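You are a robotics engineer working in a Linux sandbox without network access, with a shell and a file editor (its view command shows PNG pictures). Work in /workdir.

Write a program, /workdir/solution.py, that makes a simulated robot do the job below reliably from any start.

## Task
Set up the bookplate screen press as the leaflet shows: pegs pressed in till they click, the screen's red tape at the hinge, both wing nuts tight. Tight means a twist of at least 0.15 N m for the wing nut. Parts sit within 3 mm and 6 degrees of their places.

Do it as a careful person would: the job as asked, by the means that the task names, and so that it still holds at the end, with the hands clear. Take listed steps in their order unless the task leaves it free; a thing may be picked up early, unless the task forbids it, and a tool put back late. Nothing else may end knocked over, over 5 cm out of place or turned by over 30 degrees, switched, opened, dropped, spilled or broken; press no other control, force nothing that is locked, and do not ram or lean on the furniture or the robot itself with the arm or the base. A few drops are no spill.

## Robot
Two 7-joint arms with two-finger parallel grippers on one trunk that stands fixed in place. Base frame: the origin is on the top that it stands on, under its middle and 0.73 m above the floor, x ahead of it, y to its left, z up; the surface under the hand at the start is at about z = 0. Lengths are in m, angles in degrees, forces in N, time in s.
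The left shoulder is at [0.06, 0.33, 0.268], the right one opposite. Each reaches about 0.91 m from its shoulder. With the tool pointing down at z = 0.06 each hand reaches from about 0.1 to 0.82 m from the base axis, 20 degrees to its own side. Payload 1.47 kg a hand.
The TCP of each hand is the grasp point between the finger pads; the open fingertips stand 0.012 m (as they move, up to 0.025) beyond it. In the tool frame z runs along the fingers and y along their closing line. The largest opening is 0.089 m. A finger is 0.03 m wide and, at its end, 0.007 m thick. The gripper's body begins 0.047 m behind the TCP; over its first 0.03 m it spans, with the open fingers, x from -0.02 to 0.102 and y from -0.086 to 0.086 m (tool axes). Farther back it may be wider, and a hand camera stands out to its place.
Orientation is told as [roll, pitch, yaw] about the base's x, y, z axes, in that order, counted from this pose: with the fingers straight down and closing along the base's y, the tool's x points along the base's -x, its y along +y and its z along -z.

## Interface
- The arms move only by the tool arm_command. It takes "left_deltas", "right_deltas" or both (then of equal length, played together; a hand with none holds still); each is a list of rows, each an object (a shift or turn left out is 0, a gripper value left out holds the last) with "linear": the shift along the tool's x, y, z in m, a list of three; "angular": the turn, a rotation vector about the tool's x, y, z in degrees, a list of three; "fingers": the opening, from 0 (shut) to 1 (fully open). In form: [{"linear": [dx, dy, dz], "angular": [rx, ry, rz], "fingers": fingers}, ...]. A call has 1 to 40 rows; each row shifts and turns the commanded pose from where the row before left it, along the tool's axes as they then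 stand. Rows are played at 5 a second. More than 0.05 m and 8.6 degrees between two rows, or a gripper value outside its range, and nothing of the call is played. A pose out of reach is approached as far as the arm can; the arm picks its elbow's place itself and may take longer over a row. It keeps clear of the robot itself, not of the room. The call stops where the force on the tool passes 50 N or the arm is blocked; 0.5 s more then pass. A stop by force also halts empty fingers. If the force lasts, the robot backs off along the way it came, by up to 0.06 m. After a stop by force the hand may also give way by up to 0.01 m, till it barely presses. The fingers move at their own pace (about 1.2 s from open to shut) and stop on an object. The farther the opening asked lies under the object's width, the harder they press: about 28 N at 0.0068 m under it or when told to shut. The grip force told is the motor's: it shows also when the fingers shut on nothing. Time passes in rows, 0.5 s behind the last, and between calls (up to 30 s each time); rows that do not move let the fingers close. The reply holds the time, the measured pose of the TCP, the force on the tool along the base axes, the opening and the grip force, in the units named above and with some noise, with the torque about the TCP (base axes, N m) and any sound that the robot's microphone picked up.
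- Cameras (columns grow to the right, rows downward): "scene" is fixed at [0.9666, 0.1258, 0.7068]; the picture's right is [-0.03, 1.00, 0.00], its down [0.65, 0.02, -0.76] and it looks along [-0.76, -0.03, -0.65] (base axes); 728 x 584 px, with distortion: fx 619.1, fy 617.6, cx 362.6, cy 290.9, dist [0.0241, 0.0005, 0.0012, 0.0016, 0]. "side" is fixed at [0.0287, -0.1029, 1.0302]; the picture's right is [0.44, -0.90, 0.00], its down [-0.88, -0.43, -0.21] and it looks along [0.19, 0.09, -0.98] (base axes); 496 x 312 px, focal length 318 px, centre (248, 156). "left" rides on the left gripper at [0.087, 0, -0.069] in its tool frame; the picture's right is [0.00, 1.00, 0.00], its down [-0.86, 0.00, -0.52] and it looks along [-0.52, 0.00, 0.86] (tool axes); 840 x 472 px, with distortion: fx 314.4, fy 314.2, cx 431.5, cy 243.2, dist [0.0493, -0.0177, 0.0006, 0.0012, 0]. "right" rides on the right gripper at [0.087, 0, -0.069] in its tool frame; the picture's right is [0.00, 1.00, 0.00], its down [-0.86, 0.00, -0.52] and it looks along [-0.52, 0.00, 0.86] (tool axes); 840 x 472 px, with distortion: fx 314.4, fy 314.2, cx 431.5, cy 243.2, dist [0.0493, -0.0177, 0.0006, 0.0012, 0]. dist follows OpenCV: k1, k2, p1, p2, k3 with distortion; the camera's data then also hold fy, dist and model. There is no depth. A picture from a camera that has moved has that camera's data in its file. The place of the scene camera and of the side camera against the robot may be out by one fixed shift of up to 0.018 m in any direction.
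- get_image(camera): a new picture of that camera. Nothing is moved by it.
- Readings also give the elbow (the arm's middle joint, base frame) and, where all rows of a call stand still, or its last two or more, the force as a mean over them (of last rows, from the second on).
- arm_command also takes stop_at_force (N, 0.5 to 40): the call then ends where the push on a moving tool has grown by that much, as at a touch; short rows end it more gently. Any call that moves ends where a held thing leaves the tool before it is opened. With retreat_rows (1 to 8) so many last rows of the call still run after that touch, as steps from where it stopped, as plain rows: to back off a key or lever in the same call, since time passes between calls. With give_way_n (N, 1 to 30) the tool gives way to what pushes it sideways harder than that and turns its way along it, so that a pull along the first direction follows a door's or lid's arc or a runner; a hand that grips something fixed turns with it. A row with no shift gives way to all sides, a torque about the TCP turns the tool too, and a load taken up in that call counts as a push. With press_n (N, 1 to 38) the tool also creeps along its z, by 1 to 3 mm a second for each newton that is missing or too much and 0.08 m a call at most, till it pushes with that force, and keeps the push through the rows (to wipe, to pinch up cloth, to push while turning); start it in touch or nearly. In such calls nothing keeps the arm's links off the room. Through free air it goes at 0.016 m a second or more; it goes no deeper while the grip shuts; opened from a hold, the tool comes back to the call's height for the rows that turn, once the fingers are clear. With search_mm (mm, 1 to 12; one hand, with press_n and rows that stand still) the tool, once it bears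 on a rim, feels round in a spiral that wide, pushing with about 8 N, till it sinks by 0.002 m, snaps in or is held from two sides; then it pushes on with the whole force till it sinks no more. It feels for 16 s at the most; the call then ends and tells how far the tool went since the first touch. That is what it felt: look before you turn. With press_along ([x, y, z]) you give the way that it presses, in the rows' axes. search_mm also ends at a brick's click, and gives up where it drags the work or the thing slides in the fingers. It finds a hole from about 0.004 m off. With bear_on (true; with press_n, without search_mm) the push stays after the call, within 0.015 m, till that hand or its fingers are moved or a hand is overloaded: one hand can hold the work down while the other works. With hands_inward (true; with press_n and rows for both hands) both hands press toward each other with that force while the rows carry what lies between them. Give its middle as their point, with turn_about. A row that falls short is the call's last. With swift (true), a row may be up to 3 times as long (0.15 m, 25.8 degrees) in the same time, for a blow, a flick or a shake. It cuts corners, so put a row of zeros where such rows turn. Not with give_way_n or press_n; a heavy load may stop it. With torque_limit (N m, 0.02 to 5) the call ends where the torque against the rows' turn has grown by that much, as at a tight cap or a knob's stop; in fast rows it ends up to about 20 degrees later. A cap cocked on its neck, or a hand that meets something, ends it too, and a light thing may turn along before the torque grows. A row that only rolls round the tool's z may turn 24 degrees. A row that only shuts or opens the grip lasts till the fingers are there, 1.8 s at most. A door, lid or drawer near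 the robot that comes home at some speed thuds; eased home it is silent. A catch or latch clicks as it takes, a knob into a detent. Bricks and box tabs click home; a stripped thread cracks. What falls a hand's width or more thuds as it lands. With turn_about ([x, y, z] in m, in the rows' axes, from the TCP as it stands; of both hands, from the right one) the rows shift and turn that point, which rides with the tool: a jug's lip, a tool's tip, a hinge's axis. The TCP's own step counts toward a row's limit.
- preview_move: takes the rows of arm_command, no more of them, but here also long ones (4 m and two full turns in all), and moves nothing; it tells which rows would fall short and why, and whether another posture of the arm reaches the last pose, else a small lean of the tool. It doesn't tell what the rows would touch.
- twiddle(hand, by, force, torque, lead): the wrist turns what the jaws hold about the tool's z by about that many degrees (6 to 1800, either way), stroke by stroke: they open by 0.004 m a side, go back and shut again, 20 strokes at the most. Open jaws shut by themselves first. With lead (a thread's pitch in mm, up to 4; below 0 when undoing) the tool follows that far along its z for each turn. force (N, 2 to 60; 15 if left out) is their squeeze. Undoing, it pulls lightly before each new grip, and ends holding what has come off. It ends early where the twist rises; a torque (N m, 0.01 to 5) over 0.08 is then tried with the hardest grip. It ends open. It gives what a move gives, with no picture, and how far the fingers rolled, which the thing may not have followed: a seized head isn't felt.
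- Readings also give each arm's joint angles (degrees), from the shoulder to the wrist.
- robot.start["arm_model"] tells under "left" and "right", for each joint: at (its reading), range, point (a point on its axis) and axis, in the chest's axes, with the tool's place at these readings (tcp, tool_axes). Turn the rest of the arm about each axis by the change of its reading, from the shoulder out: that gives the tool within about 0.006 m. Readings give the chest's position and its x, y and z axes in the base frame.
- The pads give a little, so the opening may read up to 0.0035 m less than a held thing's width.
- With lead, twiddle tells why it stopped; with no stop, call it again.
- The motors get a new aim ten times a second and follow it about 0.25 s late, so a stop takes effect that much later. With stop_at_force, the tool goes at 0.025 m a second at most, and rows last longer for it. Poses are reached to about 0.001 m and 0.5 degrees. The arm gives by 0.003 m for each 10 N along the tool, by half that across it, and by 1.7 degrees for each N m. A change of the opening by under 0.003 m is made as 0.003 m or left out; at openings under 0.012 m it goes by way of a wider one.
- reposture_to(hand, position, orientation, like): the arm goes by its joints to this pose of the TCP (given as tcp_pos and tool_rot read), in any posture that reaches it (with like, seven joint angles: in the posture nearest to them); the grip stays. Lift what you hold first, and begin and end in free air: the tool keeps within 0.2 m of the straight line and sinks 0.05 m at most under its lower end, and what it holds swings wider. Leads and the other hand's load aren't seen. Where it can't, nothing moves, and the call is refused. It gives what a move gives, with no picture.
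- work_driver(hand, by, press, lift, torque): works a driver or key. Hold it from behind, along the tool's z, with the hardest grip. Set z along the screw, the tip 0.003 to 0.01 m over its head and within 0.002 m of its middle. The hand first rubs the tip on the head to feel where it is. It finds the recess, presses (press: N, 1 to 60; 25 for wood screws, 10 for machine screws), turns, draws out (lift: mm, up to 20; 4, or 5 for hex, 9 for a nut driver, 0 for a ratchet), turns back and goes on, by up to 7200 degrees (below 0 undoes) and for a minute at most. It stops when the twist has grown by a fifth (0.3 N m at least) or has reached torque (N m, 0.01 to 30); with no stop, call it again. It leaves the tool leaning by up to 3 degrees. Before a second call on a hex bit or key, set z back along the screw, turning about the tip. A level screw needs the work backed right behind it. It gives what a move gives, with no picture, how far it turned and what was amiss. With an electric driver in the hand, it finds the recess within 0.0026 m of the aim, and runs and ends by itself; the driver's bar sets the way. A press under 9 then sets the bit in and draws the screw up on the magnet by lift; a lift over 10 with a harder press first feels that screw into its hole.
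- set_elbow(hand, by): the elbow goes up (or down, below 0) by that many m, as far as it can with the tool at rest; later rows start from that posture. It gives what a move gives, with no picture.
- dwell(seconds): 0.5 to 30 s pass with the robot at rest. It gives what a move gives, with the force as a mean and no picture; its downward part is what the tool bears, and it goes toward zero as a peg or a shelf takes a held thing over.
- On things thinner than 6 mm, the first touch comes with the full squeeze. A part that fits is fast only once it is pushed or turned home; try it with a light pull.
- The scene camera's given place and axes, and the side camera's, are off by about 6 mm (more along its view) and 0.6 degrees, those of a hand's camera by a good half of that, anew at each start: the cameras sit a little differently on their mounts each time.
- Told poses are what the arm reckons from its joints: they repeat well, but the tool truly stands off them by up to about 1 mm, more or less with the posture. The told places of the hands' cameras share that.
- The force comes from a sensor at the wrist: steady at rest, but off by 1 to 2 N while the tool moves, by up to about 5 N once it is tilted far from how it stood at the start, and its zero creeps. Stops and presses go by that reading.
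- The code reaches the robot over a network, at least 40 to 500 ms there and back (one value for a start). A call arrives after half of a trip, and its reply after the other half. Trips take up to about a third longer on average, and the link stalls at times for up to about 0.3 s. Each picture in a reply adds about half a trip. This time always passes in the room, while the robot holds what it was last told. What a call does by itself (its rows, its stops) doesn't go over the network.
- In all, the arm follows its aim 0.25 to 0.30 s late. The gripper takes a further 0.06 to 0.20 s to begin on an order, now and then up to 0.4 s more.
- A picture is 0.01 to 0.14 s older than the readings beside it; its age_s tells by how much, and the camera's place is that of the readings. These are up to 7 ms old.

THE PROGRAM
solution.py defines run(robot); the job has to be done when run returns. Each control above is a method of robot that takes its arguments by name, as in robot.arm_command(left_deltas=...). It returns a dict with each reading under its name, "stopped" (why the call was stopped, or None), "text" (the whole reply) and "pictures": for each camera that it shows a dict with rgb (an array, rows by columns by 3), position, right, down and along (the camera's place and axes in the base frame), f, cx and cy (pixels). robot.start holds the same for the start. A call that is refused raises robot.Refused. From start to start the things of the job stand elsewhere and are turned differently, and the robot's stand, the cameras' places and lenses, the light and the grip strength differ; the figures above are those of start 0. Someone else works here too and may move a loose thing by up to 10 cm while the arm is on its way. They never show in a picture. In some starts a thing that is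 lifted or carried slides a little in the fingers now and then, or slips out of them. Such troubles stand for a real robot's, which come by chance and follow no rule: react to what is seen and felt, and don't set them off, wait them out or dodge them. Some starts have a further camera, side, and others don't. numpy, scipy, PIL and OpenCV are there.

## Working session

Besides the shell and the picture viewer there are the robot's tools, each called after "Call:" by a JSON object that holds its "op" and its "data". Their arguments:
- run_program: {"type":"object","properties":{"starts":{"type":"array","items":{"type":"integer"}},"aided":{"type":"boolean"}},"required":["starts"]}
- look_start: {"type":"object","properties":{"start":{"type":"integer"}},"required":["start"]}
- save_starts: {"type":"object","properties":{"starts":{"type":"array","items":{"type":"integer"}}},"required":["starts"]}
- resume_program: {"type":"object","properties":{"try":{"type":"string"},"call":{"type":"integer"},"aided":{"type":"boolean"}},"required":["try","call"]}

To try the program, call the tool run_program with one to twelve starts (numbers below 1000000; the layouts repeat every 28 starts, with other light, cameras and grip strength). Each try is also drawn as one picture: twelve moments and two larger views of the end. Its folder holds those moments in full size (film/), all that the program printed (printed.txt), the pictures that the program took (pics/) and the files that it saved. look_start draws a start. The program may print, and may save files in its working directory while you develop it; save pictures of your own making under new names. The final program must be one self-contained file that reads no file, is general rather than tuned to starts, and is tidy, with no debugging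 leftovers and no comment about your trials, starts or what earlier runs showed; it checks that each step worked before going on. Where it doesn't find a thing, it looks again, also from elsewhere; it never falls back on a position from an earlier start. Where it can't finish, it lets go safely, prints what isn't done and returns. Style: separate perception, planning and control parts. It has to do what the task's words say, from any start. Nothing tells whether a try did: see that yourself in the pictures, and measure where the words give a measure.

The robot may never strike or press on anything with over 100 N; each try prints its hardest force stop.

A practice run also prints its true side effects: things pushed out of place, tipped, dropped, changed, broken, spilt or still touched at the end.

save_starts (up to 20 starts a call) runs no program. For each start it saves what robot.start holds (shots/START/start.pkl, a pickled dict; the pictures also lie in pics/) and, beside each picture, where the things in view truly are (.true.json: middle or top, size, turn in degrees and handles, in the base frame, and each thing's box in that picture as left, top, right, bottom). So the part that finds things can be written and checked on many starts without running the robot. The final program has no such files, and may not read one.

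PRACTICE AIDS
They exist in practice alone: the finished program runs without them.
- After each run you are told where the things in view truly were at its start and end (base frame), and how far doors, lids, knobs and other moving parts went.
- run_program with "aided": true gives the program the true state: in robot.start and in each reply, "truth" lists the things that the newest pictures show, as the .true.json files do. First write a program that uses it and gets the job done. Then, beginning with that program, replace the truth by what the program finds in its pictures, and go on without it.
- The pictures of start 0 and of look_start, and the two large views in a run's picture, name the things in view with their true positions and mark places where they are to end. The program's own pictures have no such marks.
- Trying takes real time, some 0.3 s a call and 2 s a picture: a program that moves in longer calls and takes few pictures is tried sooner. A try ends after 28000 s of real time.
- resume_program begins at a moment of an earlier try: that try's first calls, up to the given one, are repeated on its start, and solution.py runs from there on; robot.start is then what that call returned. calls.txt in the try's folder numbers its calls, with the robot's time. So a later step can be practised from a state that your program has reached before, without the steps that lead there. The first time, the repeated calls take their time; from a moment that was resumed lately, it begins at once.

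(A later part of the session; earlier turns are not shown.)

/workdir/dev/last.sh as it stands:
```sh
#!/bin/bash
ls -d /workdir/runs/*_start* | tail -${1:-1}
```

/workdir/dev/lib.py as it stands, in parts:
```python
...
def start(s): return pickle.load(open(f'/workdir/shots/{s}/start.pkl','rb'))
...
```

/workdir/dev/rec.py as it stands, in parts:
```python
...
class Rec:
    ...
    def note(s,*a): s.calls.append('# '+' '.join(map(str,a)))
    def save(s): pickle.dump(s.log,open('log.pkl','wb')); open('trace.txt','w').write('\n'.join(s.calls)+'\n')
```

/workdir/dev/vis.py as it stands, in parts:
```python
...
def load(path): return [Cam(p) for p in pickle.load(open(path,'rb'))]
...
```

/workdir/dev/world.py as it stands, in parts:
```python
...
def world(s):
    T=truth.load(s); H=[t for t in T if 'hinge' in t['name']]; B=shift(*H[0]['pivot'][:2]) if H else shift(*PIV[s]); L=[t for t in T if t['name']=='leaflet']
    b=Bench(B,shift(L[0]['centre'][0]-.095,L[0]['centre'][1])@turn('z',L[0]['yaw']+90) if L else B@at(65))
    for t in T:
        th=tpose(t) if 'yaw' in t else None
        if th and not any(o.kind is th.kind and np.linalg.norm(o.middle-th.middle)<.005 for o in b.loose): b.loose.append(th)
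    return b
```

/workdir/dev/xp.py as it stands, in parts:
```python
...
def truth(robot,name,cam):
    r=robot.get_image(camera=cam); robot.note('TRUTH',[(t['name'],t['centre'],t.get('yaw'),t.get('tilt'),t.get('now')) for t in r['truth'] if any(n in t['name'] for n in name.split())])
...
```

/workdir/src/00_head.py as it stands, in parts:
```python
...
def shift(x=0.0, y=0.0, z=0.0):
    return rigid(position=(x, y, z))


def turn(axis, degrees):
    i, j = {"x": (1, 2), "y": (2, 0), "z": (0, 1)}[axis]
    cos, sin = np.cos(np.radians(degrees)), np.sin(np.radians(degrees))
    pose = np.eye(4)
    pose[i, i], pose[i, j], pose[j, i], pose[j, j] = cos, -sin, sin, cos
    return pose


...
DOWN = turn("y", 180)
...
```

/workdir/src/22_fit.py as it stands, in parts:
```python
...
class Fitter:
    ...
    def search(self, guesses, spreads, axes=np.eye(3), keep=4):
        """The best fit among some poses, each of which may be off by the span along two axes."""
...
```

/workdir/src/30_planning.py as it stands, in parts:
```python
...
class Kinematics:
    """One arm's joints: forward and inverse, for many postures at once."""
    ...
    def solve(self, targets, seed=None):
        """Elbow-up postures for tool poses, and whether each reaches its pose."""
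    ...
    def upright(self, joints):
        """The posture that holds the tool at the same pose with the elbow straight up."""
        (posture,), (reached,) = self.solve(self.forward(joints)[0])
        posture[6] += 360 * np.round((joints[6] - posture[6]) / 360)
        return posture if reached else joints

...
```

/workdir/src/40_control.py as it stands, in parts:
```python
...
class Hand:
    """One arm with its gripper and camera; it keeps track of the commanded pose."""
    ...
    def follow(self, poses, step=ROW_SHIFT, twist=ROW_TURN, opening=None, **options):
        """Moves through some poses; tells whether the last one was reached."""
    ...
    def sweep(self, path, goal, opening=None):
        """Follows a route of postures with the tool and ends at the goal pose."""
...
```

```bash
cd /workdir && for f in collect.py xp.py rec.py lib.py lib2.py world.py t_plan.py t_why.py tr.sh build.sh; do echo "#### $f"; cat dev/$f; done
```

```text
#### collect.py
def go2(h,o,T,blocks,w=None):
    q,ok=h.kinematics.solve(T)
    other=[Block(shift(*p),np.zeros(3),.06) for p in o.kinematics.link_spheres(o.joints)[0]]+o.kinematics.column()+[Block.around(o.pose,b) for b in HAND_BOXES+finger_boxes(o.opening)]
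    path=Router(h.kinematics,blocks+other,w or h.opening).route(h.joints,q[0])
    if path is None or not ok[0]: h.robot.note('NOROUTE',T[:3,3]*1e3); return False
    ok=h.sweep(path,T,w); h.robot.note('go',ok,'plan',q[0].round(),'strain',h.kinematics.strain(q))
    assert not h.reply['stopped'],h.reply['stopped']
    if not ok: print('short',T[:3,3]*1e3,h.reposture(T,q[0]))
    return True
def best(h,Ts,blocks,extra=0):
    Ts=np.array(Ts); q,ok=h.kinematics.solve(Ts); s=h.kinematics.strain(q)+10*~ok+extra+np.abs(q-h.joints).max(1)/1000
    r=Router(h.kinematics,blocks,.089)
    for i in np.argsort(s):
        if s[i]>1.2: return None
        if r.room([q[i]])[0]>.02: return Ts[i]
def main(robot,L,R):
    truth={}
    def seen(tag,h):
        robot.tag=tag; h.rest(); r=robot.get_image(camera=h.side)
        for t in r['truth']:
            k=[k for k in truth if k[0]==t['name'] and np.hypot(k[1]-t['centre'][0],k[2]-t['centre'][1])<.005]
            if not k: truth[(t['name'],*t['centre'])]=t
    wall=lambda x,y:Block.around(shift(x,y),box((0,600),(-400,0),(0,900)))
    low=Block.around(np.eye(4),box((100,700),(-700,700),(0,90)))
    far=BASE+[Block.around(shift(.46)@turn('y',30),box((0,90),(-500,500),(0,307))),low,wall(.37,min(-.42,R.pose[1,3]-.14))]
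    park={h:shift(.2,s*.52,.26)@turn('z',s*100)@DOWN for h,s in((L,1),(R,-1))}
    for h,o,s in sorted(((L,R,1),(R,L,-1)),key=lambda k:k[0].pose[1,3]*k[2]):
        go2(h,o,park[h],far); q=h.kinematics.solve(park[h])[0][0]
        if np.abs(q-h.joints).max()>15: h.reposture(park[h],q)
    for h,o,s in((L,R,1),(R,L,-1)): go2(h,o,sight_pose((.3,s*.1,0),.35,s*90,0),far); seen('survey',h)
    hb=[t for t in truth.values() if t['name']=='hinge bar'][0]; board=shift(*hb['pivot'][:2])
    blocks=BASE+[Block.around(board,b) for b in BOARD]+[Block.around(board@shift(.055)@turn('y',30),box((0,90),(-290,290),(0,307))),wall(board[0,3]-.04,board[1,3]-.6),Block.around(board,box((270,600),(-900,900),(0,900)))]
    for h,o,s in((L,R,1),(R,L,-1)):
        end=.5+s*board[1,3]
        for y in np.linspace(.1,end,int(np.ceil((end-.1)/.21))+1)[1:]:
            if go2(h,o,sight_pose((.28,s*y,0),.35,s*90,0),blocks+[low]): seen('survey',h)
        go2(h,o,park[h],blocks+[low])
    things=[t for t in truth.values() if any(n in t['name'] for n in('peg','nut','jaw','spacer','platen','bookplate','squeegee')) and 'rack' not in t['name'] and 'jaw rest' not in t['name']]
    blocks+=[Block.around(shift(*t['centre'][:2]),box((-25,25),(-25,25),(0,52))) for t in things]
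    c=transform(board,(-.135,0,.02)); rng=np.random.default_rng(1)
    for h,o,s in((L,R,1),(R,L,-1)):
        az=np.degrees(np.arctan2(*(c-h.kinematics.base)[1::-1]))
        for sp,lean in((50,0),(120,35),(180,0),(240,35),(310,10)):
            T=best(h,[sight_pose(c,.23,az+s*sp+d,lean+e) for d in(0,-20,20) for e in(0,-15,15)],blocks,np.array([abs(d)+abs(e) for d in(0,-20,20) for e in(0,-15,15)])/200)
            if T is not None and go2(h,o,T,blocks): seen('cal',h)
            else: print('no cal',h.side,sp)
        for t in sorted([t for t in things if t['centre'][1]*s>0],key=lambda t:t['centre'][0]):
            y0=rng.uniform(0,360); d=.26 if 'book' in t['name'] else .19 if 'platen' in t['name'] or 'squee' in t['name'] else .17
            for k in range(2):
                cand=[(y,l) for y in range(0,360,15) for l in(15,30,45)]
                T=best(h,[sight_pose(t['centre'],d,y0+y,l) for y,l in cand],blocks,np.array([abs((y+180)%360-180)/400+abs(l-30)/200 for y,l in cand]))
                if T is not None and go2(h,o,T,blocks): seen(('part',t['name'],t['centre']),h)
                else: print('nv',end=' ')
                y0+=70
        go2(h,o,park[h],blocks)
#### xp.py
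def tips(T,w): return T@shift(z=-finger_reach(w))
BASE=[Block.around(np.eye(4),box((-500,1000),(-1000,1000),(-100,0)))]+[Block.around(*m) for m in MAST]
def blocks0(board=shift(.457,.13),leaf=shift(.53,.13)): return BASE+[Block.around(board,b) for b in BOARD]+[Block.around(leaf@a,b) for a,b in LEAFLET]+[Block.around(shift(.384,-.07),box((-45,45),(-10,10),(0,52)))]
def go(h,T,w=None):
    q,ok=h.kinematics.solve(T); assert ok[0],'ik'
    path=Router(h.kinematics,blocks0(),w or h.opening).route(h.joints,q[0]); assert path is not None,'route'
    ok=h.sweep(path,T,w); h.robot.note('go',ok,'plan',q[0].round(),'strain',h.kinematics.strain(q))
    if not ok or np.abs(h.joints-q[0]).max()>20: h.reposture(T,q[0])
def snap(h,tag,cam=None):
    h.robot.tag=tag; h.rest(); h.robot.get_image(camera=cam or h.side)
def run(robot):
    robot=Rec(robot)
    try: main(robot,Hand(robot,'left'),Hand(robot,'right'))
    finally: robot.save()
def at(x,y,z,yaw,w,pitch=0): return tips(shift(x*MM,y*MM,z*MM)@turn('z',yaw)@turn('y',pitch)@DOWN,w*MM)
def up(T,d): return shift(z=d*MM)@T
def pick(h,x,y,z,yaw,w,w0=None,pitch=0):
    T=at(x,y,z,yaw,w,pitch); go(h,up(T,60),(w0 or w+14)*MM); h.follow([up(T,8)]); h.follow([T],step=.004,stop_at_force=10); h.grip(0); h.rest(); h.follow([up(T,15)],step=.005); h.follow([up(T,80)]); return T
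def truth(robot,name,cam):
    r=robot.get_image(camera=cam); robot.note('TRUTH',[(t['name'],t['centre'],t.get('yaw'),t.get('tilt'),t.get('now')) for t in r['truth'] if any(n in t['name'] for n in name.split())])
def settle(h,T,tol=.3):
    for k in range(4):
        d,a=gap(h.pose,T)
        if d<tol*MM and a<.35: break
        h.aim=h.pose; h.follow([T])
def push(h,limit,steps=25,dz=1.2,gain=.3,ff=.5,floor=-1):
    d=h.kinematics.base[:2]-h.pose[:2,3]; d/=np.linalg.norm(d)
    for k in range(steps):
        f=h.force; lat=gain*f[:2]*(np.linalg.norm(f[:2])>.7)+(ff*dz*d if f[2]>2 else 0)
        h.follow([shift(*lat*MM,-dz*MM)@h.aim])
        if 'heard' in h.reply or h.force[2]>limit or h.pose[2,3]<floor: break
def pick(h,x,y,z,yaw,w,w0=None,pitch=0):
    T=at(x,y,z,yaw,w,pitch); go(h,up(T,60),(w0 or w+14)*MM); h.follow([up(T,12)]); settle(h,up(T,12),.6); h.follow([T],step=.004,stop_at_force=10); h.grip(0); h.follow([up(T,15)],step=.005); h.follow([up(T,80)]); return T
#### rec.py

# ---------------- dev only
import pickle, time
np.set_printoptions(precision=1,suppress=True,linewidth=200)
class Rec:
    def __init__(s,robot,quiet=False): s.r=robot; s.start=robot.start; s.Refused=robot.Refused; s.log=[]; s.last=robot.start; s.n=0; s.tag=''; s.quiet=quiet; s.calls=[]
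    def __getattr__(s,name):
        def call(**k):
            s.n+=1; r=getattr(s.r,name)(**k)
            if name=='get_image':
                h=k['camera']; p=dict(r['pictures'][h]); p['png']=cv2.imencode('.png',p.pop('rgb'))[1]
                p.update(tag=s.tag,n=s.n,hand=h,read={a:v for a,v in s.last.items() if a not in('pictures','text','truth','arm_model')},truth=r.get('truth')); s.log.append(p)
            elif name!='preview_move':
                s.last=r
                h=k.get('hand') or ('left' if 'left_deltas' in k else 'right' if 'right_deltas' in k else None) or getattr(s,'h','left'); s.h=h
                ex={a:(v[-60:] if isinstance(v,str) else v) for a,v in r.items() if not (a.startswith('left_') or a.startswith('right_') or a.startswith('stopped in') or a in('text','truth','pictures','chest position','chest axes','t','stops so far') or 'joints allow' in a) and v is not None}
                opt={a:v for a,v in k.items() if 'deltas' not in a and a not in('hand','position','orientation','like')}
                s.calls.append(f"{s.n} {r['t']} {name[:5]} {h[0]} {len(k.get(h+'_deltas',[]))} {opt} p{np.array(r[h+'_tcp_pos'])*1e3} r{r[h+'_tool_rot']} F{r[h+'_force']} M{r[h+'_moment']} w{r[h+'_grip_width']*1e3:.1f}/{r[h+'_finger_force']} q{np.round(r[h+'_joint angles']).astype(int)} {ex}")
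            else: s.calls.append(f"{s.n} preview {r['text'][:150]}")
            return r
        return call
    def note(s,*a): s.calls.append('# '+' '.join(map(str,a)))
    def save(s): pickle.dump(s.log,open('log.pkl','wb')); open('trace.txt','w').write('\n'.join(s.calls)+'\n')
#### lib.py
import glob,sys,pickle
sys.path.insert(0,'/workdir/dev')
for f in sorted(glob.glob('/workdir/src/*.py')): exec(compile(open(f).read(),f,'exec'))
np.set_printoptions(precision=1,suppress=True,linewidth=200)
def start(s): return pickle.load(open(f'/workdir/shots/{s}/start.pkl','rb'))
DATA=sorted(glob.glob('/workdir/runs/009_*')+glob.glob('/workdir/runs/015_*')+glob.glob('/workdir/runs/016_*'))
def views(d,cams=None):
    cams=cams or {'left':Camera(),'right':Camera()}; out=[]
    for p in pickle.load(open(d+'/log.pkl','rb')):
        h=p['hand']; r=p['read']; p['rgb']=cv2.imdecode(p.pop('png'),1)
        tool=rigid(Rotation.from_euler('xyz',r[h+'_tool_rot'],degrees=True).as_matrix(),r[h+'_tcp_pos'])@DOWN
        v=View(p,tool,r[h+'_grip_width'],cams[h]); v.robot=robot_blocks(r,h,d); v.read=r; v.tag=p['tag']; v.side=h; v.truth=p.get('truth'); v.n=p['n']; out.append(v)
    return out,cams
def pivot(V): return [t['pivot'] for v in V for t in v.truth if t['name']=='hinge bar'][0]
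from vis import sheet

_K={}
def robot_blocks(r,h,d):
    st=start(int(d.split('start')[-1])%28)
    K={s:_K.setdefault((d,s),None) or Kinematics(st,s) for s in('left','right')}; _K.update({(d,s):k for s,k in K.items()}); o='left' if h=='right' else 'right'
    return K[o].blocks(np.array(r[o+'_joint angles']),r[o+'_grip_width'])+K[h].column()
#### lib2.py
exec(open('/workdir/dev/lib.py').read())
CAL=pickle.load(open('/workdir/dev/cal.pkl','rb'))
def cviews(d):
    cams={h:Camera(*CAL[(d,h)][:2]) for h in('left','right') if (d,h) in CAL}
    ok=set(cams); cams={h:cams.get(h,Camera()) for h in('left','right')}
    V,_=views(d,cams); return [v for v in V if v.side in ok]
def facing(v,P,size,px):
    d=np.array(P)-v.eye; d/=np.linalg.norm(d); a=np.cross(d,[0,0,1.])
    a=a/np.linalg.norm(a) if np.linalg.norm(a)>0.1 else -v.pose[:3,0]; b=np.cross(d,a)
    t=(np.arange(px)-(px-1)/2)*size/px
    return np.array(P)+t[None,:,None]*a+t[:,None,None]*b
def crop(v,P,size,px,im=None):
    return np.clip(v.sample(v.rgb if im is None else im,facing(v,P,size,px)),0,255).astype(np.uint8)
def alltruth(V):
    T={}
    for v in V:
        for t in v.truth: T.setdefault((t['name'],tuple(np.round(np.array(t['centre'][:2])/.008))),t)
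    out=[]
    for t in T.values():
        if not any(o['name']==t['name'] and np.linalg.norm(np.subtract(o['centre'],t['centre']))<.006 for o in out): out.append(t)
    return out
def overlay(v,shape,pose,size,px,others=(),P=None,dots=True):
    P=transform(pose,shape.middle) if P is None else np.array(P); g=facing(v,P,size,px); im=np.clip(cv2.remap(np.float32(v.rgb*(190/v.camera.white)),np.float32(v.project(g)),None,cv2.INTER_CUBIC),0,255).astype(np.uint8)
    if not dots: return im
    sk=Sketch(v,shape,pose,others); a=(g[0,1]-g[0,0]); b=(g[1,0]-g[0,0]); d=P-v.eye; Q=sk.points-v.eye; Q=Q*((d@d)/(Q@d))[:,None]-d
    uv=np.c_[Q@a/(a@a),Q@b/(b@b)]+(px-1)/2
    for p in uv: cv2.circle(im,tuple(np.int32(p*16).tolist()),10,(0,255,0),-1,cv2.LINE_AA,4)
    return im
def partviews(d):
    G={}
    for v in cviews(d):
        if v.tag[0]=='part': G.setdefault((v.tag[1],tuple(v.tag[2])),[]).append(v)
    return [(k[0],[t for t in alltruth(V) if t['name']==k[0] and np.linalg.norm(np.subtract(t['centre'],k[1]))<.004],V) for k,V in G.items()]
#### world.py
exec(open('/workdir/dev/lib2.py').read())
import truth,time
KN={'yellow':YELLOW_PEG,'black':BLACK_PEG,'platen':PLATEN,'screen':SCREEN,'clamp':JAW,'spacer':SPACER,'wing':NUT,'squeegee':SQUEEGEE,'rack':RACK,'jaw rest':JAW_REST}
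def tpose(t):
    K=[K for k,K in KN.items() if k in t['name']]
    if not K: return None
    K=K[0]; y=t['yaw']; tl=t['tilt']
    if K in(RACK,JAW_REST): return Thing(K,shift(*t['centre'][:2])@turn('z',y))
    if K is JAW: R=turn('z',y+90)@turn('y',-tl); rest=at(z={23:12.8,0:26}.get(tl,15))@R
    elif tl>45: rest=turn('z',y+(270 if 'peg' in K.name else 90 if tl==90 else 270))@K.rests[1]
    else: rest=turn('z',y+90)@K.rests[0]
    m=transform(rest,K.shape.middle); return Thing(K,shift(t['centre'][0]-m[0],t['centre'][1]-m[1])@rest)
PIV={}
def world(s):
    T=truth.load(s); H=[t for t in T if 'hinge' in t['name']]; B=shift(*H[0]['pivot'][:2]) if H else shift(*PIV[s]); L=[t for t in T if t['name']=='leaflet']
    b=Bench(B,shift(L[0]['centre'][0]-.095,L[0]['centre'][1])@turn('z',L[0]['yaw']+90) if L else B@at(65))
    for t in T:
        th=tpose(t) if 'yaw' in t else None
        if th and not any(o.kind is th.kind and np.linalg.norm(o.middle-th.middle)<.005 for o in b.loose): b.loose.append(th)
    return b
#### t_plan.py
exec(open('/workdir/dev/world.py').read())
for s in map(int,sys.argv[1:]):
    b=world(s); st=start(s); K={h:Kinematics(st,h) for h in('left','right')}; t0=time.time(); out=[]
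    park={h:K[h].solve(shift(.2,sg*.52,.26)@turn('z',sg*100)@DOWN)[0][0] for h,sg in(('left',1),('right',-1))}
    for kind in STEPS:
        for seat in kind.seats:
            th=[t for t in b.loose if t.kind is kind]
            if th:
                th=th[0]; P=[Planner(h,K[h],b.blocks(th)+b.walls+[TABLE]+K[o].column()) for h,o in(('left','right'),('right','left'))]
                p=plan_fetch(P,th,b.board@seat)
                if p is None: out.append(f'!!{kind.name} {th.middle*1e3}')
                else:
                    txt=f'{kind.name[:3]} {p.side[0]}{p.cost:.1f}'+(f'/{slant(p.tool):.0f}°' if slant(p.tool)>1 else '')
                    if p.grasp in kind.takes:
                        Q=P if p.side=='left' else P[::-1]; h=plan_handover(*Q,kind,invert(p.grasp.tool),p.grasp.width,b.board@seat); txt+=f'>H{h[0]:.1f}'
                    else: txt+='>%.1f'%P[p.side!='left'].put(kind,invert(p.grasp.tool),p.grasp.width,b.board@seat).cost
                    out.append(txt)
                b.loose.remove(th)
            b.fitted.append(Thing(kind,seat))
    print(s,' '.join(out),'%.0fs'%(time.time()-t0),flush=True)
#### t_why.py
exec(open('/workdir/dev/world.py').read())
def name(b,blk,K):
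    for nm,L in [('mast',MAST),('leaf',b.leaflet),('wall',b.walls),('table',[TABLE])]:
        if any(blk is x for x in L): return nm
    for nm,L in [('col'+h,K[h].column()) for h in K]+[('press',b.press_blocks())]+[(t.kind.name,t.blocks) for t in b.loose]:
        if any(np.allclose(blk.pose,x.pose) for x in L): return nm
def why(s,x,y):
    b=world(s); st=start(s); K={h:Kinematics(st,h) for h in('left','right')}
    th=min(b.loose,key=lambda t:np.hypot(t.middle[0]*1e3-x,t.middle[1]*1e3-y)); 
    b.loose=[t for t in b.loose if t is th or not t.kind.seats or STEPS.index(t.kind)>=STEPS.index(th.kind)]
    print('==',s,th.kind.name,th.middle*1e3,'head',heading(th.pose,2 if slant(th.pose)>45 else 0).__round__(),'board',b.board[:2,3]*1e3)
    for h,o in(('left','right'),('right','left')):
        P=Planner(h,K[h],b.blocks(th)+b.walls+[TABLE]+K[o].column()); out=[]
        for g in list(th.kind.puts)+list(th.kind.takes):
            for tw in th.kind.twins:
                T=th.pose@tw@g.tool
                if not(T[2,2]<-.64 and abs(T[2,1])<.15): continue
                q,ok=K[h].solve(T)
                if not ok[0]: out.append('ik'); continue
                sr=K[h].strain(q)[0]; f,bd=hand_skin(g.width+.007); m=lambda pts,bl,r=0:min((float(B.distance(pts).min())-r,name(b,B,K)) for B in sorted(bl,key=lambda B:B.distance(pts).min())[:1])
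                c=[m(transform(T,f),P.with_column),m(transform(T,bd),P.with_column),m(K[h].link_spheres(q)[0],P.blocks,.055)]
                out.append('s%.1f'%sr+''.join(' %s:%s%.0f'%(k,n,v*1e3) for k,(v,n),lim in zip('fbl',c,(.0008,.004,.004)) if v<lim))
        print('  ',h,' | '.join(out[:14]))
for a in sys.argv[1:]: why(*map(int,a.split(',')))
#### tr.sh
#!/bin/bash
# compact trace
d=${D:-$(/workdir/dev/last.sh)}
sed -e "s/arm_c //; s/ {}//g; s/q\[[^]]*\]//; s/'stops so far': [0-9]*//; s/the commanded pose is now the measured one//; s/, / /g; s/  */ /g" $d/trace.txt | grep -v '^# go True' | cut -c1-${W:-330}
#### build.sh
#!/bin/bash
cd /workdir; cat src/*.py "$@" > solution.py; python3 -m py_compile solution.py
```

View /workdir/start0/pics/000_scene.png

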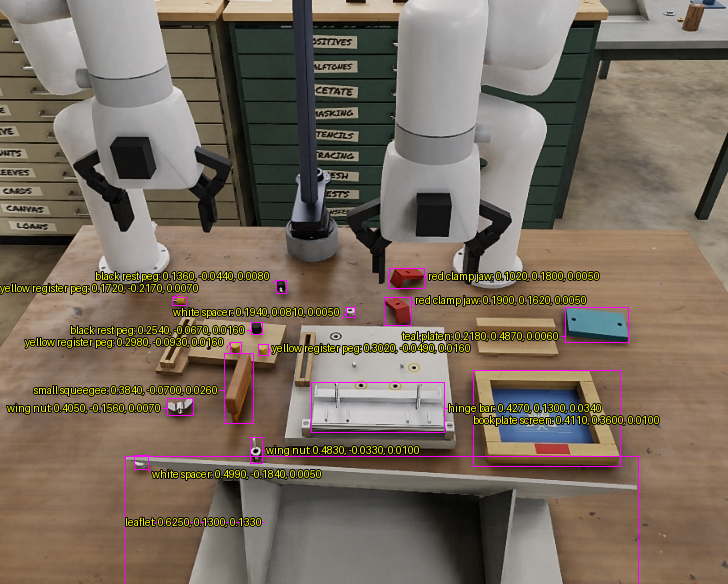

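```bash
cd /workdir && cat dev/truth.py; sed -n 1,200p dev/vis.py | grep -n "def sheet" -A12; ls runs; python3 - <<'E'
import sys; sys.path.insert(0,'dev')
import truth
for s in (16,):
    for t in truth.load(s): print({k:v for k,v in t.items() if k not in('box',)})
E
```

```text
import json,glob
def load(s):
    T={}
    for f in glob.glob(f'/workdir/shots/{s}/pics/*.true.json'):
        for t in json.load(open(f))['things']:
            T[(t['name'],tuple(t.get('centre',t.get('top',[]))))]=t
    return [T[k] for k in sorted(T)]
32:def sheet(ims,cols,path='/tmp/a.png'):
33-    h=max(i.shape[0] for i in ims); w=max(i.shape[1] for i in ims); rows=-(-len(ims)//cols); M=np.zeros((h*rows,w*cols,3),np.uint8)
34-    for k,i in enumerate(ims):
35-        if i.ndim==2: i=np.dstack([i]*3)
36-        M[(k//cols)*h:(k//cols)*h+i.shape[0],(k%cols)*w:(k%cols)*w+i.shape[1]]=i
37-    cv2.imwrite(path,M[...,::-1])
38-def load0():
39-    C=load('/workdir/runs/005_start0/log.pkl'); corr=pickle.load(open('/workdir/dev/corr0.pkl','rb'))
40-    for c in C: c.set(corr[c.p['hand']])
41-    return C
42-def croppt(c,P,size,px,uv):
43-    d=np.array(P)-c.c; d/=np.linalg.norm(d); a=np.cross(d,[0,0,1.])
44-    a=a/np.linalg.norm(a) if np.linalg.norm(a)>0.1 else -c.R[:,0]; b=np.cross(d,a)
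002_start1
004_start0
005_start0
006_start0
007_start0
008_start0
009_start31
009_start32
009_start33
010_start0
011_start0
012_start0
013_start0
014_start0
015_start34
015_start38
015_start41
015_start48
016_start36
016_start39
016_start44
016_start66
016_start69
{'name': 'black rest peg', 'centre': [0.176, -0.076, 0.008], 'size': [0.016, 0.016, 0.024], 'yaw': 168.0, 'tilt': 90, 'foot_top_z': [0.0, 0.016]}
{'name': 'black rest peg', 'centre': [0.262, -0.118, 0.016], 'size': [0.016, 0.016, 0.024], 'yaw': -104.0, 'tilt': 0, 'foot_top_z': [0.004, 0.028]}
{'name': 'bookplate screen', 'centre': [0.505, 0.485, 0.01], 'size': [0.17, 0.15, 0.02], 'yaw': 68.0, 'tilt': 0, 'foot_top_z': [0.0, 0.02]}
{'name': 'leaflet', 'centre': [0.629, 0.13, 0.133], 'size': [0.42, 0.193, 0.265], 'yaw': -90.0, 'tilt': 0, 'foot_top_z': [0.0, 0.265]}
{'name': 'peg rack', 'centre': [0.298, -0.129, 0.011], 'size': [0.18, 0.116, 0.021], 'yaw': -104.0, 'tilt': 0, 'foot_top_z': [0.0, 0.021]}
{'name': 'red clamp jaw', 'centre': [0.156, 0.219, 0.005], 'size': [0.024, 0.054, 0.028], 'yaw': -170.0, 'tilt': 23, 'foot_top_z': [-0.018, 0.029]}
{'name': 'red clamp jaw', 'centre': [0.178, 0.495, 0.005], 'size': [0.024, 0.054, 0.028], 'yaw': -4.0, 'tilt': 23, 'foot_top_z': [-0.018, 0.029]}
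{'name': 'small squeegee', 'centre': [0.14, 0.105, 0.026], 'size': [0.016, 0.09, 0.052], 'yaw': 128.0, 'tilt': 0, 'foot_top_z': [0.0, 0.052]}
{'name': 'teal platen', 'centre': [0.271, 0.549, 0.006], 'size': [0.092, 0.058, 0.012], 'yaw': -10.0, 'tilt': 0, 'foot_top_z': [0.0, 0.012]}
{'name': 'white spacer', 'centre': [0.474, -0.131, 0.005], 'size': [0.016, 0.015, 0.009], 'yaw': -150.0, 'tilt': 0, 'foot_top_z': [0.0, 0.009]}
{'name': 'white spacer', 'centre': [0.5, 0.131, 0.005], 'size': [0.016, 0.015, 0.009], 'yaw': -147.0, 'tilt': 0, 'foot_top_z': [0.0, 0.009]}
{'name': 'wing nut', 'centre': [0.443, -0.176, 0.01], 'size': [0.014, 0.036, 0.02], 'yaw': -75.0, 'tilt': 0, 'foot_top_z': [0.0, 0.02]}
{'name': 'wing nut', 'centre': [0.481, -0.054, 0.007], 'size': [0.014, 0.036, 0.02], 'yaw': 34.0, 'tilt': 90, 'foot_top_z': [0.0, 0.014]}
{'name': 'yellow register peg', 'centre': [0.301, -0.15, 0.016], 'size': [0.014, 0.014, 0.023], 'yaw': -104.0, 'tilt': 0, 'foot_top_z': [0.004, 0.027]}
{'name': 'yellow register peg', 'centre': [0.312, -0.108, 0.016], 'size': [0.014, 0.014, 0.023], 'yaw': -104.0, 'tilt': 0, 'foot_top_z': [0.004, 0.027]}
{'name': 'yellow register peg', 'centre': [0.322, -0.065, 0.016], 'size': [0.014, 0.014, 0.023], 'yaw': -104.0, 'tilt': 0, 'foot_top_z': [0.004, 0.027]}
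```

```bash
cd /workdir && sed -i 's/^PIV={}/PIV={16:(.457,.13)}/' dev/world.py && cat > /tmp/t.py <<'E'
exec(open('/workdir/dev/world.py').read())
st=start(0); K=Kinematics(st,'left'); print(K.low,K.high,K.base, K.points*1e3)
for lean in (0,15,30,45,-15):
  out=[]
  for r in (.08,.1,.12,.14,.16,.18,.2):
    for z in (.02,.07):
      T=shift(K.base[0]+r,K.base[1],z)@turn('y',lean)@DOWN
      q,ok=K.solve(T); out.append(f"{r}/{z}:{int(ok[0])} {q[0][[1,3,5]].round()}")
  print(lean,*out[::2])
E
python3 /tmp/t.py; python3 dev/t_why.py 1,128,414 2,168,339 10,130,422 10,150,250 14,157,285 17,164,433 27,-2,418 13,90,466 23,132,-403 4,190,-493 | cut -c1-260
```

```text
[-175. -116. -175.   -3. -175.  -95. -175.] [175. 118. 175. 181. 175. 178. 175.] [0.1 0.3 0.3] [[ 59.8 330.  268.1]
 [ 59.8 330.  268.1]
 [ -4.9 382.3 549.1]
 [ 41.3 362.1 563.5]
 [357.6 213.8 527.3]
 [357.6 213.8 527.3]
 [425.9 180.4 430.3]]
0 0.08/0.02:0 [-116.  181.  125.] 0.1/0.02:0 [-116.  181.  117.] 0.12/0.02:0 [-116.  181.  109.] 0.14/0.02:0 [-116.  181.  101.] 0.16/0.02:0 [-59. 181.  45.] 0.18/0.02:0 [-35. 181.  27.] 0.2/0.02:0 [-25. 181.  22.]
15 0.08/0.02:0 [-116.  181.  111.] 0.1/0.02:0 [-52. 181.  57.] 0.12/0.02:0 [-36. 181.  46.] 0.14/0.02:0 [-28. 181.  41.] 0.16/0.02:1 [-22. 178.  39.] 0.18/0.02:1 [-17. 174.  38.] 0.2/0.02:1 [-12. 170.  37.]
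30 0.08/0.02:1 [-23. 180.  52.] 0.1/0.02:1 [-17. 176.  51.] 0.12/0.02:1 [-13. 173.  50.] 0.14/0.02:1 [ -9. 169.  50.] 0.16/0.02:1 [ -6. 165.  51.] 0.18/0.02:1 [ -2. 161.  51.] 0.2/0.02:1 [  1. 157.  52.]
45 0.08/0.02:1 [ -2. 168.  59.] 0.1/0.02:1 [  1. 164.  60.] 0.12/0.02:1 [  4. 160.  61.] 0.14/0.02:1 [  7. 156.  62.] 0.16/0.02:1 [  9. 152.  63.] 0.18/0.02:1 [ 12. 148.  65.] 0.2/0.02:1 [ 14. 144.  66.]
-15 0.08/0.02:0 [-116.  181.  136.] 0.1/0.02:0 [-116.  181.  130.] 0.12/0.02:0 [-116.  181.  123.] 0.14/0.02:0 [-116.  181.  115.] 0.16/0.02:0 [-116.  181.  106.] 0.18/0.02:0 [-116.  181.   98.] 0.2/0.02:0 [-116.  181.   90.]
== 1 jaw [128.  414.    5.3] head -23 board [457.  80.]
   left ik | ik | ik | ik | ik | ik | ik | ik
   right ik | ik | ik | ik | ik | ik | ik | ik
== 2 jaw [168.  339.    5.3] head -12 board [457. 180.]
   left ik | ik | ik | ik | ik | ik | ik | ik
   right s0.0 b:colleft-40 l:colleft-92 | s0.1 b:colleft-40 l:colleft-104 | s0.0 b:colleft-35 l:colleft-48 | s0.0 b:colleft-35 l:colleft-5 | s0.0 b:colleft-40 l:colleft-92 | s0.0 b:colleft-16 l:colleft-48 | s0.1 b:colleft-40 l:colleft-104 | s0.0 l:colleft-5
== 10 jaw [130.  422.    5.3] head 65 board [407. 180.]
   left ik | ik | ik | ik | ik | ik | ik | ik
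   right s0.1 b:colleft-42 l:colleft-76 | s0.7 b:colleft-46 l:colleft-77 | s0.4 b:colleft-41 l:colleft-73 | ik | s0.0 b:colleft-36 l:colleft-76 | s0.2 b:colleft-9 l:colleft-73 | s0.7 b:colleft-46 l:colleft-77 | ik
== 10 jaw [150.  250.    5.3] head -105 board [407. 180.]
   left ik | ik | ik | ik | ik | ik | ik | ik
   right s0.0 b:colleft-4 l:colleft-13 | ik | s0.0 b:colleft-6 l:colleft-9 | s0.0 b:colleft-4 | s1.6 b:colleft-4 l:colleft-13 | s1.5 b:colleft-6 l:colleft-9 | ik | s1.4 b:colleft-4
== 14 jaw [157.  285.    5.3] head -115 board [457. 180.]
   left ik | s1.5 b:colleft1 | ik | ik | ik | ik | s1.5 b:colleft1 | ik
   right ik | ik | s0.0 b:colleft-10 l:colleft-10 | s0.0 b:colleft-9 l:colleft-12 | ik | s0.9 b:colleft-10 l:colleft-11 | ik | s0.6 b:colleft-9 l:colleft-12
== 17 jaw [164.  433.    5.3] head -36 board [457. 130.]
   left ik | s1.3 | ik | ik | ik | ik | s1.3 | ik
   right ik | ik | ik | ik | ik | ik | ik | ik
== 27 jaw [ -2.  418.    5.3] head 8 board [407. 180.]
   left ik | s0.7 b:colleft-8 | ik | ik | ik | ik | s1.0 b:colleft-8 | ik
   right ik | ik | ik | ik | ik | ik | ik | ik
== 13 platen [ 90. 466.   6.] head -119 board [407. 180.]
   left ik | ik | ik | ik | ik | ik | s1.2 | ik | ik | s1.2
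   right ik | ik | ik | ik | ik | ik | ik | ik | ik | ik
== 23 black peg [ 132. -403.    8.] head 145 board [457. -70.]
   left ik | ik
   right ik | ik
== 4 squeegee [ 190. -493.    8.] head 142 board [ 457. -170.]
   left ik | ik | ik | ik
   right ik | ik | s1.3 | s1.3
```

```bash
cd /workdir && python3 - <<'E'
import glob,re,numpy as np
np.set_printoptions(precision=1,suppress=True,linewidth=200)
D=[];sh=0
for f in sorted(glob.glob('runs/01[56]_*/trace.txt')):
    L=open(f).read().split('\n')
    for i,l in enumerate(L):
        if l.startswith('# go'):
            q=np.array(re.search(r'plan \[([^]]*)\]',l).group(1).split(),float); a=np.array(re.search(r'q\[([^]]*)\]',L[i-1]).group(1).split(),float)
            D.append(a-q)
            if 'False' in l: print(f[5:17],l[:100],'\n   ',L[i-1][:60],L[i-1][-230:])
D=np.array(D); print(len(D),np.percentile(np.abs(D),[50,90,99,100],axis=0))
E
head -3 runs/016_start69/calls.txt | cut -c1-200; sed -n 1,12p runs/016_start69/trace.txt | cut -c1-300; ls runs/016_start69; cat runs/016_start69/printed.txt | head; grep -h "set_el" runs/*/trace.txt | head -3
```

```text
399 [[ 28.    2.   27.    1.   12.    1.   10. ]
 [ 67.   22.2  63.2   3.   39.   17.   34.2]
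 [ 96.1  50.2  91.    6.   58.   35.   54. ]
 [109.   62.  104.    6.   70.   44.   59. ]]
1 7.3 s arm_command
2 8.6 s reposture_to
3 13.5 s arm_command
1 7.3 arm_c r 32 {} p[ 200.3 -520.   260.1] r[0.0, -0.2, -100.1] F[0.0, 0.0, -0.1] M[0.0, 0.0, -0.01] w88.8/0.1 q[ -32  -52  -15  151  -12   81 -120] {}
# go True plan [ -54.  -50.   -0.  151.    0.   79. -134.] strain [0.]
2 8.6 repos r 0 {} p[ 200.3 -520.   260.1] r[-0.1, -0.2, -100.1] F[-0.1, 0.1, -0.1] M[-0.02, -0.03, 0.0] w88.8/0.1 q[ -50  -50   -2  151   -2   79 -131] {}
3 13.5 arm_c l 21 {} p[199.7 519.3 259.4] r[0.0, 0.0, 100.1] F[0.3, 0.1, 0.0] M[-0.02, 0.05, 0.0] w88.8/0.1 q[  3 -66 -36 149 -32  93 -95] {}
# go True plan [ -54.  -50.   -0.  151.    0.   79. -134.] strain [0.]
4 15.5 repos l 0 {} p[200.  519.8 259.9] r[0.0, 0.1, 100.2] F[0.0, 0.1, 0.0] M[-0.02, 0.0, 0.0] w88.8/0.1 q[ -50  -50   -3  151   -2   79 -131] {}
5 18.2 arm_c l 10 {} p[299.2 157.8 255.4] r[-0.1, 19.6, 90.1] F[0.1, 0.4, -0.4] M[-0.08, 0.02, -0.01] w88.8/0.1 q[-18 -53  30 150  44  82 -97] {}
# go True plan [ 23. -45.  -0. 153.  20.  65. -75.] strain [0.]
6 19.5 dwell l 0 {'seconds': 0.5} p[299.4 158.6 255.5] r[0.0, 19.8, 90.1] F[-0.3, 0.3, -0.7] M[-0.07, -0.04, 0.02] w88.8/0.1 q[-18 -53  30 150  44  82 -97] {}
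8 24.0 arm_c r 16 {} p[ 300.3 -158.7  255.9] r[0.1, 20.1, -90.2] F[-0.1, 0.2, 0.0] M[-0.02, -0.02, -0.01] w88.8/0.1 q[ -5 -48  21 151  36  75 -90] {}
# go True plan [ 23. -45.  -0. 153.  20.  65. -75.] strain [0.]
9 25.2 dwell r 0 {'seconds': 0.5} p[ 300.  -158.6  255.4] r[0.2, 20.1, -90.1] F[-0.3, 0.1, 0.0] M[-0.01, -0.04, -0.02] w88.8/0.1 q[ -5 -48  21 151  36  75 -90] {}
calls.txt
film
film.png
log.pkl
pics
printed.txt
solution.py
trace.txt
```

```bash
cd /workdir && D=runs/013_start0 W=230 dev/tr.sh | sed -n 20,62p
```

```text
21 27.2 r 1 p[425.3 74.1 115. ] r[0.1 -0.1 -70.2] F[-0.1 -0.2 0.2] M[0.04 -0.01 0.0] w14.1/28.0 
22 28.3 dwell r 0 {'seconds': 0.5} p[425.4 74.1 115.2] r[0.1 -0.1 -70.2] F[0.0 -0.3 0.1] M[0.05 0.0 0.0] w14.1/28.1 
24 29.2 r 1 p[425.5 74.3 114.1] r[0.1 -0.1 -70.2] F[0.2 -0.1 0.2] M[0.01 0.03 0.0] w14.1/27.9 
25 30.0 r 1 p[425.4 74.4 112.8] r[0.1 -0.1 -70.2] F[0.0 -0.1 0.0] M[0.01 0.01 0.0] w14.1/28.1 
26 30.8 r 1 p[425.4 74.3 110.3] r[0.1 -0.2 -70.2] F[0.2 -0.2 0.1] M[0.04 0.02 0.0] w14.1/27.7 
27 31.6 r 1 p[425.6 74.6 109.6] r[0.1 -0.1 -70.2] F[0.2 -0.1 0.1] M[0.03 0.03 0.0] w14.1/27.7 
28 32.4 r 1 p[425.4 74.3 108.2] r[0.1 -0.1 -70.2] F[0.3 -0.1 0.2] M[0.02 0.05 0.0] w14.1/28.5 
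29 33.2 r 1 p[425.3 74.5 106.9] r[0.1 -0.1 -70.2] F[0.3 0.0 0.1] M[0.0 0.04 0.0] w14.1/27.8 
30 34.0 r 1 p[424.9 74.6 104.6] r[0.1 -0.1 -70.2] F[-0.2 0.6 0.1] M[0.0 0.04 0.0] w14.1/27.8 
31 34.7 r 1 p[424.9 74.6 104.6] r[0.1 -0.1 -70.2] F[-0.8 -0.6 2.7] M[-0.01 0.07 0.01] w14.1/27.7 
32 35.5 r 1 p[424.9 74.6 104.6] r[0.1 -0.1 -70.2] F[-0.6 0.7 3.9] M[-0.05 0.1 0.0] w14.1/28.2 
33 36.3 r 1 p[424.9 74.6 104.6] r[0.2 -0.1 -70.2] F[-0.5 -0.4 6.8] M[-0.05 0.12 0.02] w14.1/28.0 
34 37.4 dwell r 0 {'seconds': 0.5} p[424.9 74.5 104.6] r[0.2 0.0 -70.2] F[-0.5 -0.4 6.8] M[-0.05 0.12 0.02] w14.1/28.0 
# TRUTH [('wing nut' [0.425 0.075 0.087] -161.0 0 None) ('wing nut' [0.405 -0.156 0.007] -163.0 90 None)]
37 38.8 r 3 {'torque_limit': 0.3} p[424.7 74.6 104.4] r[0.0 0.1 -129.9] F[-0.8 -0.1 6.7] M[-0.01 0.07 0.02] w14.1/28.0 
38 40.0 r 3 {'torque_limit': 0.3} p[424.6 74.8 104.2] r[0.0 0.1 169.9] F[-1.1 0.3 6.9] M[0.01 0.01 0.02] w14.1/28.1 
39 41.2 r 3 {'torque_limit': 0.3} p[424.9 74.9 104. ] r[0.1 0.0 110.2] F[-1.2 -0.2 6.8] M[0.05 0.02 0.0] w14.1/28.1 
# TRUTH [('wing nut' [0.425 0.075 0.087] 20.0 0 None) ('wing nut' [0.405 -0.156 0.007] -163.0 90 None)]
41 42.1 r 1 p[424.9 75. 104.1] r[0.3 0.1 110.2] F[-0.5 0.4 1.1] M[0.09 -0.02 0.02] w14.1/27.7 
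42 43.5 r 1 p[425. 74.5 103.7] r[0.3 0.1 110.2] F[0.4 0.0 0.4] M[0.0 0.06 0.01] w46.0/0.0 
43 45.7 r 8 p[425.4 74.3 104. ] r[-0.1 -0.3 -69.6] F[0.3 -0.2 0.5] M[0.02 0.03 0.0] w46.0/0.2 
44 46.7 dwell r 0 {'seconds': 0.5} p[424.4 74.2 104.2] r[-0.1 -0.2 -69.8] F[0.1 -0.1 0.4] M[0.01 0.02 0.01] w46.0/0.1 
# TRUTH [('wing nut' [0.425 0.075 0.087] 20.0 0 None) ('wing nut' [0.405 -0.156 0.007] -163.0 90 None)]
47 48.6 r 1 p[424.9 74.3 104.2] r[0.0 -0.2 -69.8] F[2.1 0.8 0.2] M[0.02 0.01 0.0] w14.1/27.6 
48 49.8 r 3 {'torque_limit': 0.3} p[424.7 74.4 104. ] r[-0.2 -0.4 -129.9] F[0.1 -0.4 1.0] M[0.04 0.03 -0.01] w14.1/28.4 
49 51.0 r 3 {'torque_limit': 0.3} p[424.5 74.9 103.5] r[0.2 -0.3 170.0] F[-0.5 -0.4 3.1] M[-0.02 0.04 0.01] w14.1/28.0 
50 52.2 r 3 {'torque_limit': 0.3} p[424.7 75.2 103.3] r[0.2 0.3 110.0] F[0.0 1.5 3.1] M[-0.02 0.06 0.01] w14.1/28.5 
# TRUTH [('wing nut' [0.425 0.075 0.086] -160.0 0 None) ('wing nut' [0.405 -0.156 0.007] -163.0 90 None)]
52 53.1 r 1 p[424.7 75.2 103.3] r[0.2 0.2 110.0] F[0.6 1.2 1.0] M[0.02 0.05 -0.01] w14.1/28.3 
53 54.5 r 1 p[424.7 75.2 103.3] r[0.2 0.2 110.0] F[0.1 -0.1 0.4] M[0.02 0.02 0.0] w46.0/0.0 
54 56.7 r 8 p[424.2 75.8 103.4] r[-0.2 -0.5 -70.0] F[0.3 0.4 0.3] M[-0.05 0.04 0.0] w46.0/0.1 
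55 57.8 dwell r 0 {'seconds': 0.5} p[424.3 75.6 103.2] r[-0.2 -0.5 -70.3] F[0.3 0.0 0.2] M[0.0 0.04 0.0] w46.0/0.0 
# TRUTH [('wing nut' [0.425 0.075 0.086] -160.0 0 None) ('wing nut' [0.405 -0.156 0.007] -163.0 90 None)]
58 59.6 r 1 p[424.7 75.7 103.3] r[-0.1 -0.5 -70.3] F[1.7 0.7 0.2] M[0.02 -0.02 0.0] w14.1/27.8 
59 60.8 r 3 {'torque_limit': 0.3} p[425.5 75.6 103.1] r[0.2 -0.2 -130.5] F[3.1 1.2 0.2] M[0.01 0.03 0.02] w14.1/27.8 
60 62.1 r 3 {'torque_limit': 0.3} p[425.7 74.7 103. ] r[0.3 0.2 169.6] F[2.2 -1.7 0.7] M[0.02 -0.07 0.02] w14.1/28.3 
61 63.3 r 3 {'torque_limit': 0.3} p[425.2 74.1 102.8] r[0.3 0.3 109.6] F[2.0 -1.7 0.9] M[0.0 0.04 0.02] w14.1/27.7 
# TRUTH [('wing nut' [0.425 0.075 0.086] 20.0 0 None) ('wing nut' [0.405 -0.156 0.007] -163.0 90 None)]
63 64.3 r 1 p[425.2 74.2 102.8] r[0.3 0.3 109.4] F[1.0 -0.4 0.7] M[0.0 0.04 -0.01] w14.1/28.1 
64 65.7 r 1 p[424.9 74.3 102.6] r[0.3 0.3 109.5] F[0.2 0.0 0.2] M[0.0 0.03 0.0] w46.0/0.1 
65 68.0 r 8 p[425.3 74.1 102.3] r[-0.3 -0.4 -70.5] F[0.1 -0.1 0.3] M[0.02 0.01 0.0] w46.0/0.1 
66 69.1 dwell r 0 {'seconds': 0.5} p[425.2 74.2 102.5] r[-0.3 -0.4 -70.4] F[0.1 -0.1 0.3] M[0.01 0.02 0.0] w46.0/0.2 
# TRUTH [('wing nut' [0.425 0.075 0.086] 20.0 0 None) ('wing nut' [0.405 -0.156 0.007] -163.0 90 None)]
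```

```bash
cd /workdir && cat > dev/e2.py <<'E'
def run(robot):
    robot=Rec(robot)
    try: main(robot,Hand(robot,'left'),Hand(robot,'right'))
    finally: robot.save()
def main(robot,L,R):
    def go(h,T,elbow=True):
        q=h.kinematics.solve(T)[0][0]; path=np.linspace(h.kinematics.upright(h.joints),q,30)[1:]; h.sweep(path,T); robot.note('plan',q.round())
        if elbow:
            for k in range(2): h.reply=robot.set_elbow(hand=h.side,by=0.1)
    for h,s in((L,1),(R,-1)):
        go(h,shift(.2,s*.52,.26)@turn('z',s*100)@DOWN)
    go(L,shift(.3,0.05,.16)@turn('z',20)@DOWN)
    go(L,shift(.22,.5,.12)@turn('z',40)@DOWN)
    go(L,shift(.42,.1,.14)@turn('z',-40)@turn('y',25)@DOWN)
    go(L,shift(.2,.52,.26)@turn('z',100)@DOWN)
    r=robot.get_image(camera='left'); print(list(r), {k:v for k,v in r['pictures']['left'].items() if k!='rgb'}); print(L.reply['text'],L.reply['pictures'].keys())
    L.follow([shift(z=.01)@L.aim]); print(L.reply['pictures'].keys())
E
dev/build.sh dev/rec.py dev/e2.py
```

```text
(no output)
```

Call:
{"op": "run_program", "data": {"starts": [0], "aided": true}}

```text
start 0: the program ran to its end; ended at 48 s after 21 calls; force stops 0; side effects: none; picture: runs/017_start0/film.png
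truly, at the start (base frame, m): teal platen middle [0.218, 0.487, 0.006], turned -98.0 degrees; bookplate screen middle [0.411, 0.36, 0.01], turned -90.0 degrees; red clamp jaw middle [0.102, 0.18, 0.005], turned -146.0 degrees; white spacer middle [0.499, -0.184, 0.005], turned -28.0 degrees; red clamp jaw middle [0.19, 0.162, 0.005], turned -69.0 degrees; white spacer middle [0.194, 0.081, 0.005], turned 175.0 degrees; small squeegee middle [0.384, -0.07, 0.026], turned -94.0 degrees; yellow register peg middle [0.302, -0.049, 0.016], turned -95.0 degrees; yellow register peg middle [0.298, -0.093, 0.016], turned -95.0 degrees; yellow register peg middle [0.172, -0.217, 0.007], turned -94.0 degrees; black rest peg middle [0.254, -0.067, 0.016], turned -95.0 degrees; black rest peg middle [0.136, -0.044, 0.008], turned 10.0 degrees; wing nut middle [0.483, -0.033, 0.01], turned -74.0 degrees; wing nut middle [0.405, -0.156, 0.007], turned -163.0 degrees; hinge bar middle [0.427, 0.13, 0.034], turned to -0.0 degrees (shut 0.0, open 70.0); leaflet middle [0.625, 0.13, 0.133], turned -92.0 degrees
truly, at the end (base frame, m): teal platen middle [0.218, 0.487, 0.006], turned -98.0 degrees; bookplate screen middle [0.411, 0.36, 0.01], turned -90.0 degrees; red clamp jaw middle [0.102, 0.18, 0.005], turned -146.0 degrees; white spacer middle [0.499, -0.184, 0.005], turned -28.0 degrees; red clamp jaw middle [0.19, 0.162, 0.005], turned -69.0 degrees; white spacer middle [0.194, 0.081, 0.005], turned 175.0 degrees; small squeegee middle [0.384, -0.07, 0.026], turned -94.0 degrees; yellow register peg middle [0.302, -0.049, 0.016], turned -95.0 degrees; yellow register peg middle [0.298, -0.093, 0.016], turned -95.0 degrees; yellow register peg middle [0.172, -0.217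, 0.007], turned -94.0 degrees; black rest peg middle [0.254, -0.067, 0.016], turned -95.0 degrees; black rest peg middle [0.136, -0.044, 0.008], turned 10.0 degrees; wing nut middle [0.483, -0.033, 0.01], turned -74.0 degrees; wing nut middle [0.405, -0.156, 0.007], turned -163.0 degrees; jaw rest middle [0.257, 0.35, 0.013], turned -90.0 degrees
truly, parts that move: hinge bar turns from 0 (shut) to 70 (open) degrees: -0 at the start, -0 to -0 on the way, -0 at the end
['stopped', 'text', 'taken', 'truth', 'pictures'] {'position': array([0.2, 0.4, 0.3]), 'right': array([-1. , -0.2,  0. ]), 'down': array([-0.1,  0.8,  0.5]), 'along': array([-0.1,  0.5, -0.9]), 'f': 314.4, 'cx': 431.5, 'cy': 243.2, 'fy': 314.2, 'dist': array([ 0., -0.,  0.,  0.,  0.]), 'model': 'radial', 'age_s': 0.023}
t: 47.4
left_tcp_pos: [0.201, 0.5202, 0.2602]
left_tool_rot: [0.1, 0.0, 100.0]
left_force: [-0.2, -0.4, 0.2]
left_moment: [0.07, -0.03, 0.0]
left_grip_width: 0.0889
left_finger_force: 0.1
left_joint angles: [-52.0, -49.8, -0.9, 151.0, -0.8, 78.9, -132.5]
left_elbow: [-0.0581, 0.181, 0.4971]
left hand out of reach, approached as far as the arm can: row 1
right_tcp_pos: [0.1999, -0.5199, 0.2597]
right_tool_rot: [0.0, 0.2, -100.0]
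right_force: [0.1, 0.0, 0.4]
right_moment: [0.0, 0.03, 0.0]
right_grip_width: 0.0889
right_finger_force: 0.0
right_joint angles: [-47.1, -50.2, -4.8, 151.1, -3.6, 79.2, -129.6]
right_elbow: [-0.074, -0.1928, 0.496]
chest position: [-0.0002, 0.0, 0.2681]
chest axes: [[1.0, 0.0, 0.0], [0.0, 1.0, 0.0], [0.0, 0.0, 1.0]] dict_keys([])
dict_keys([])
```

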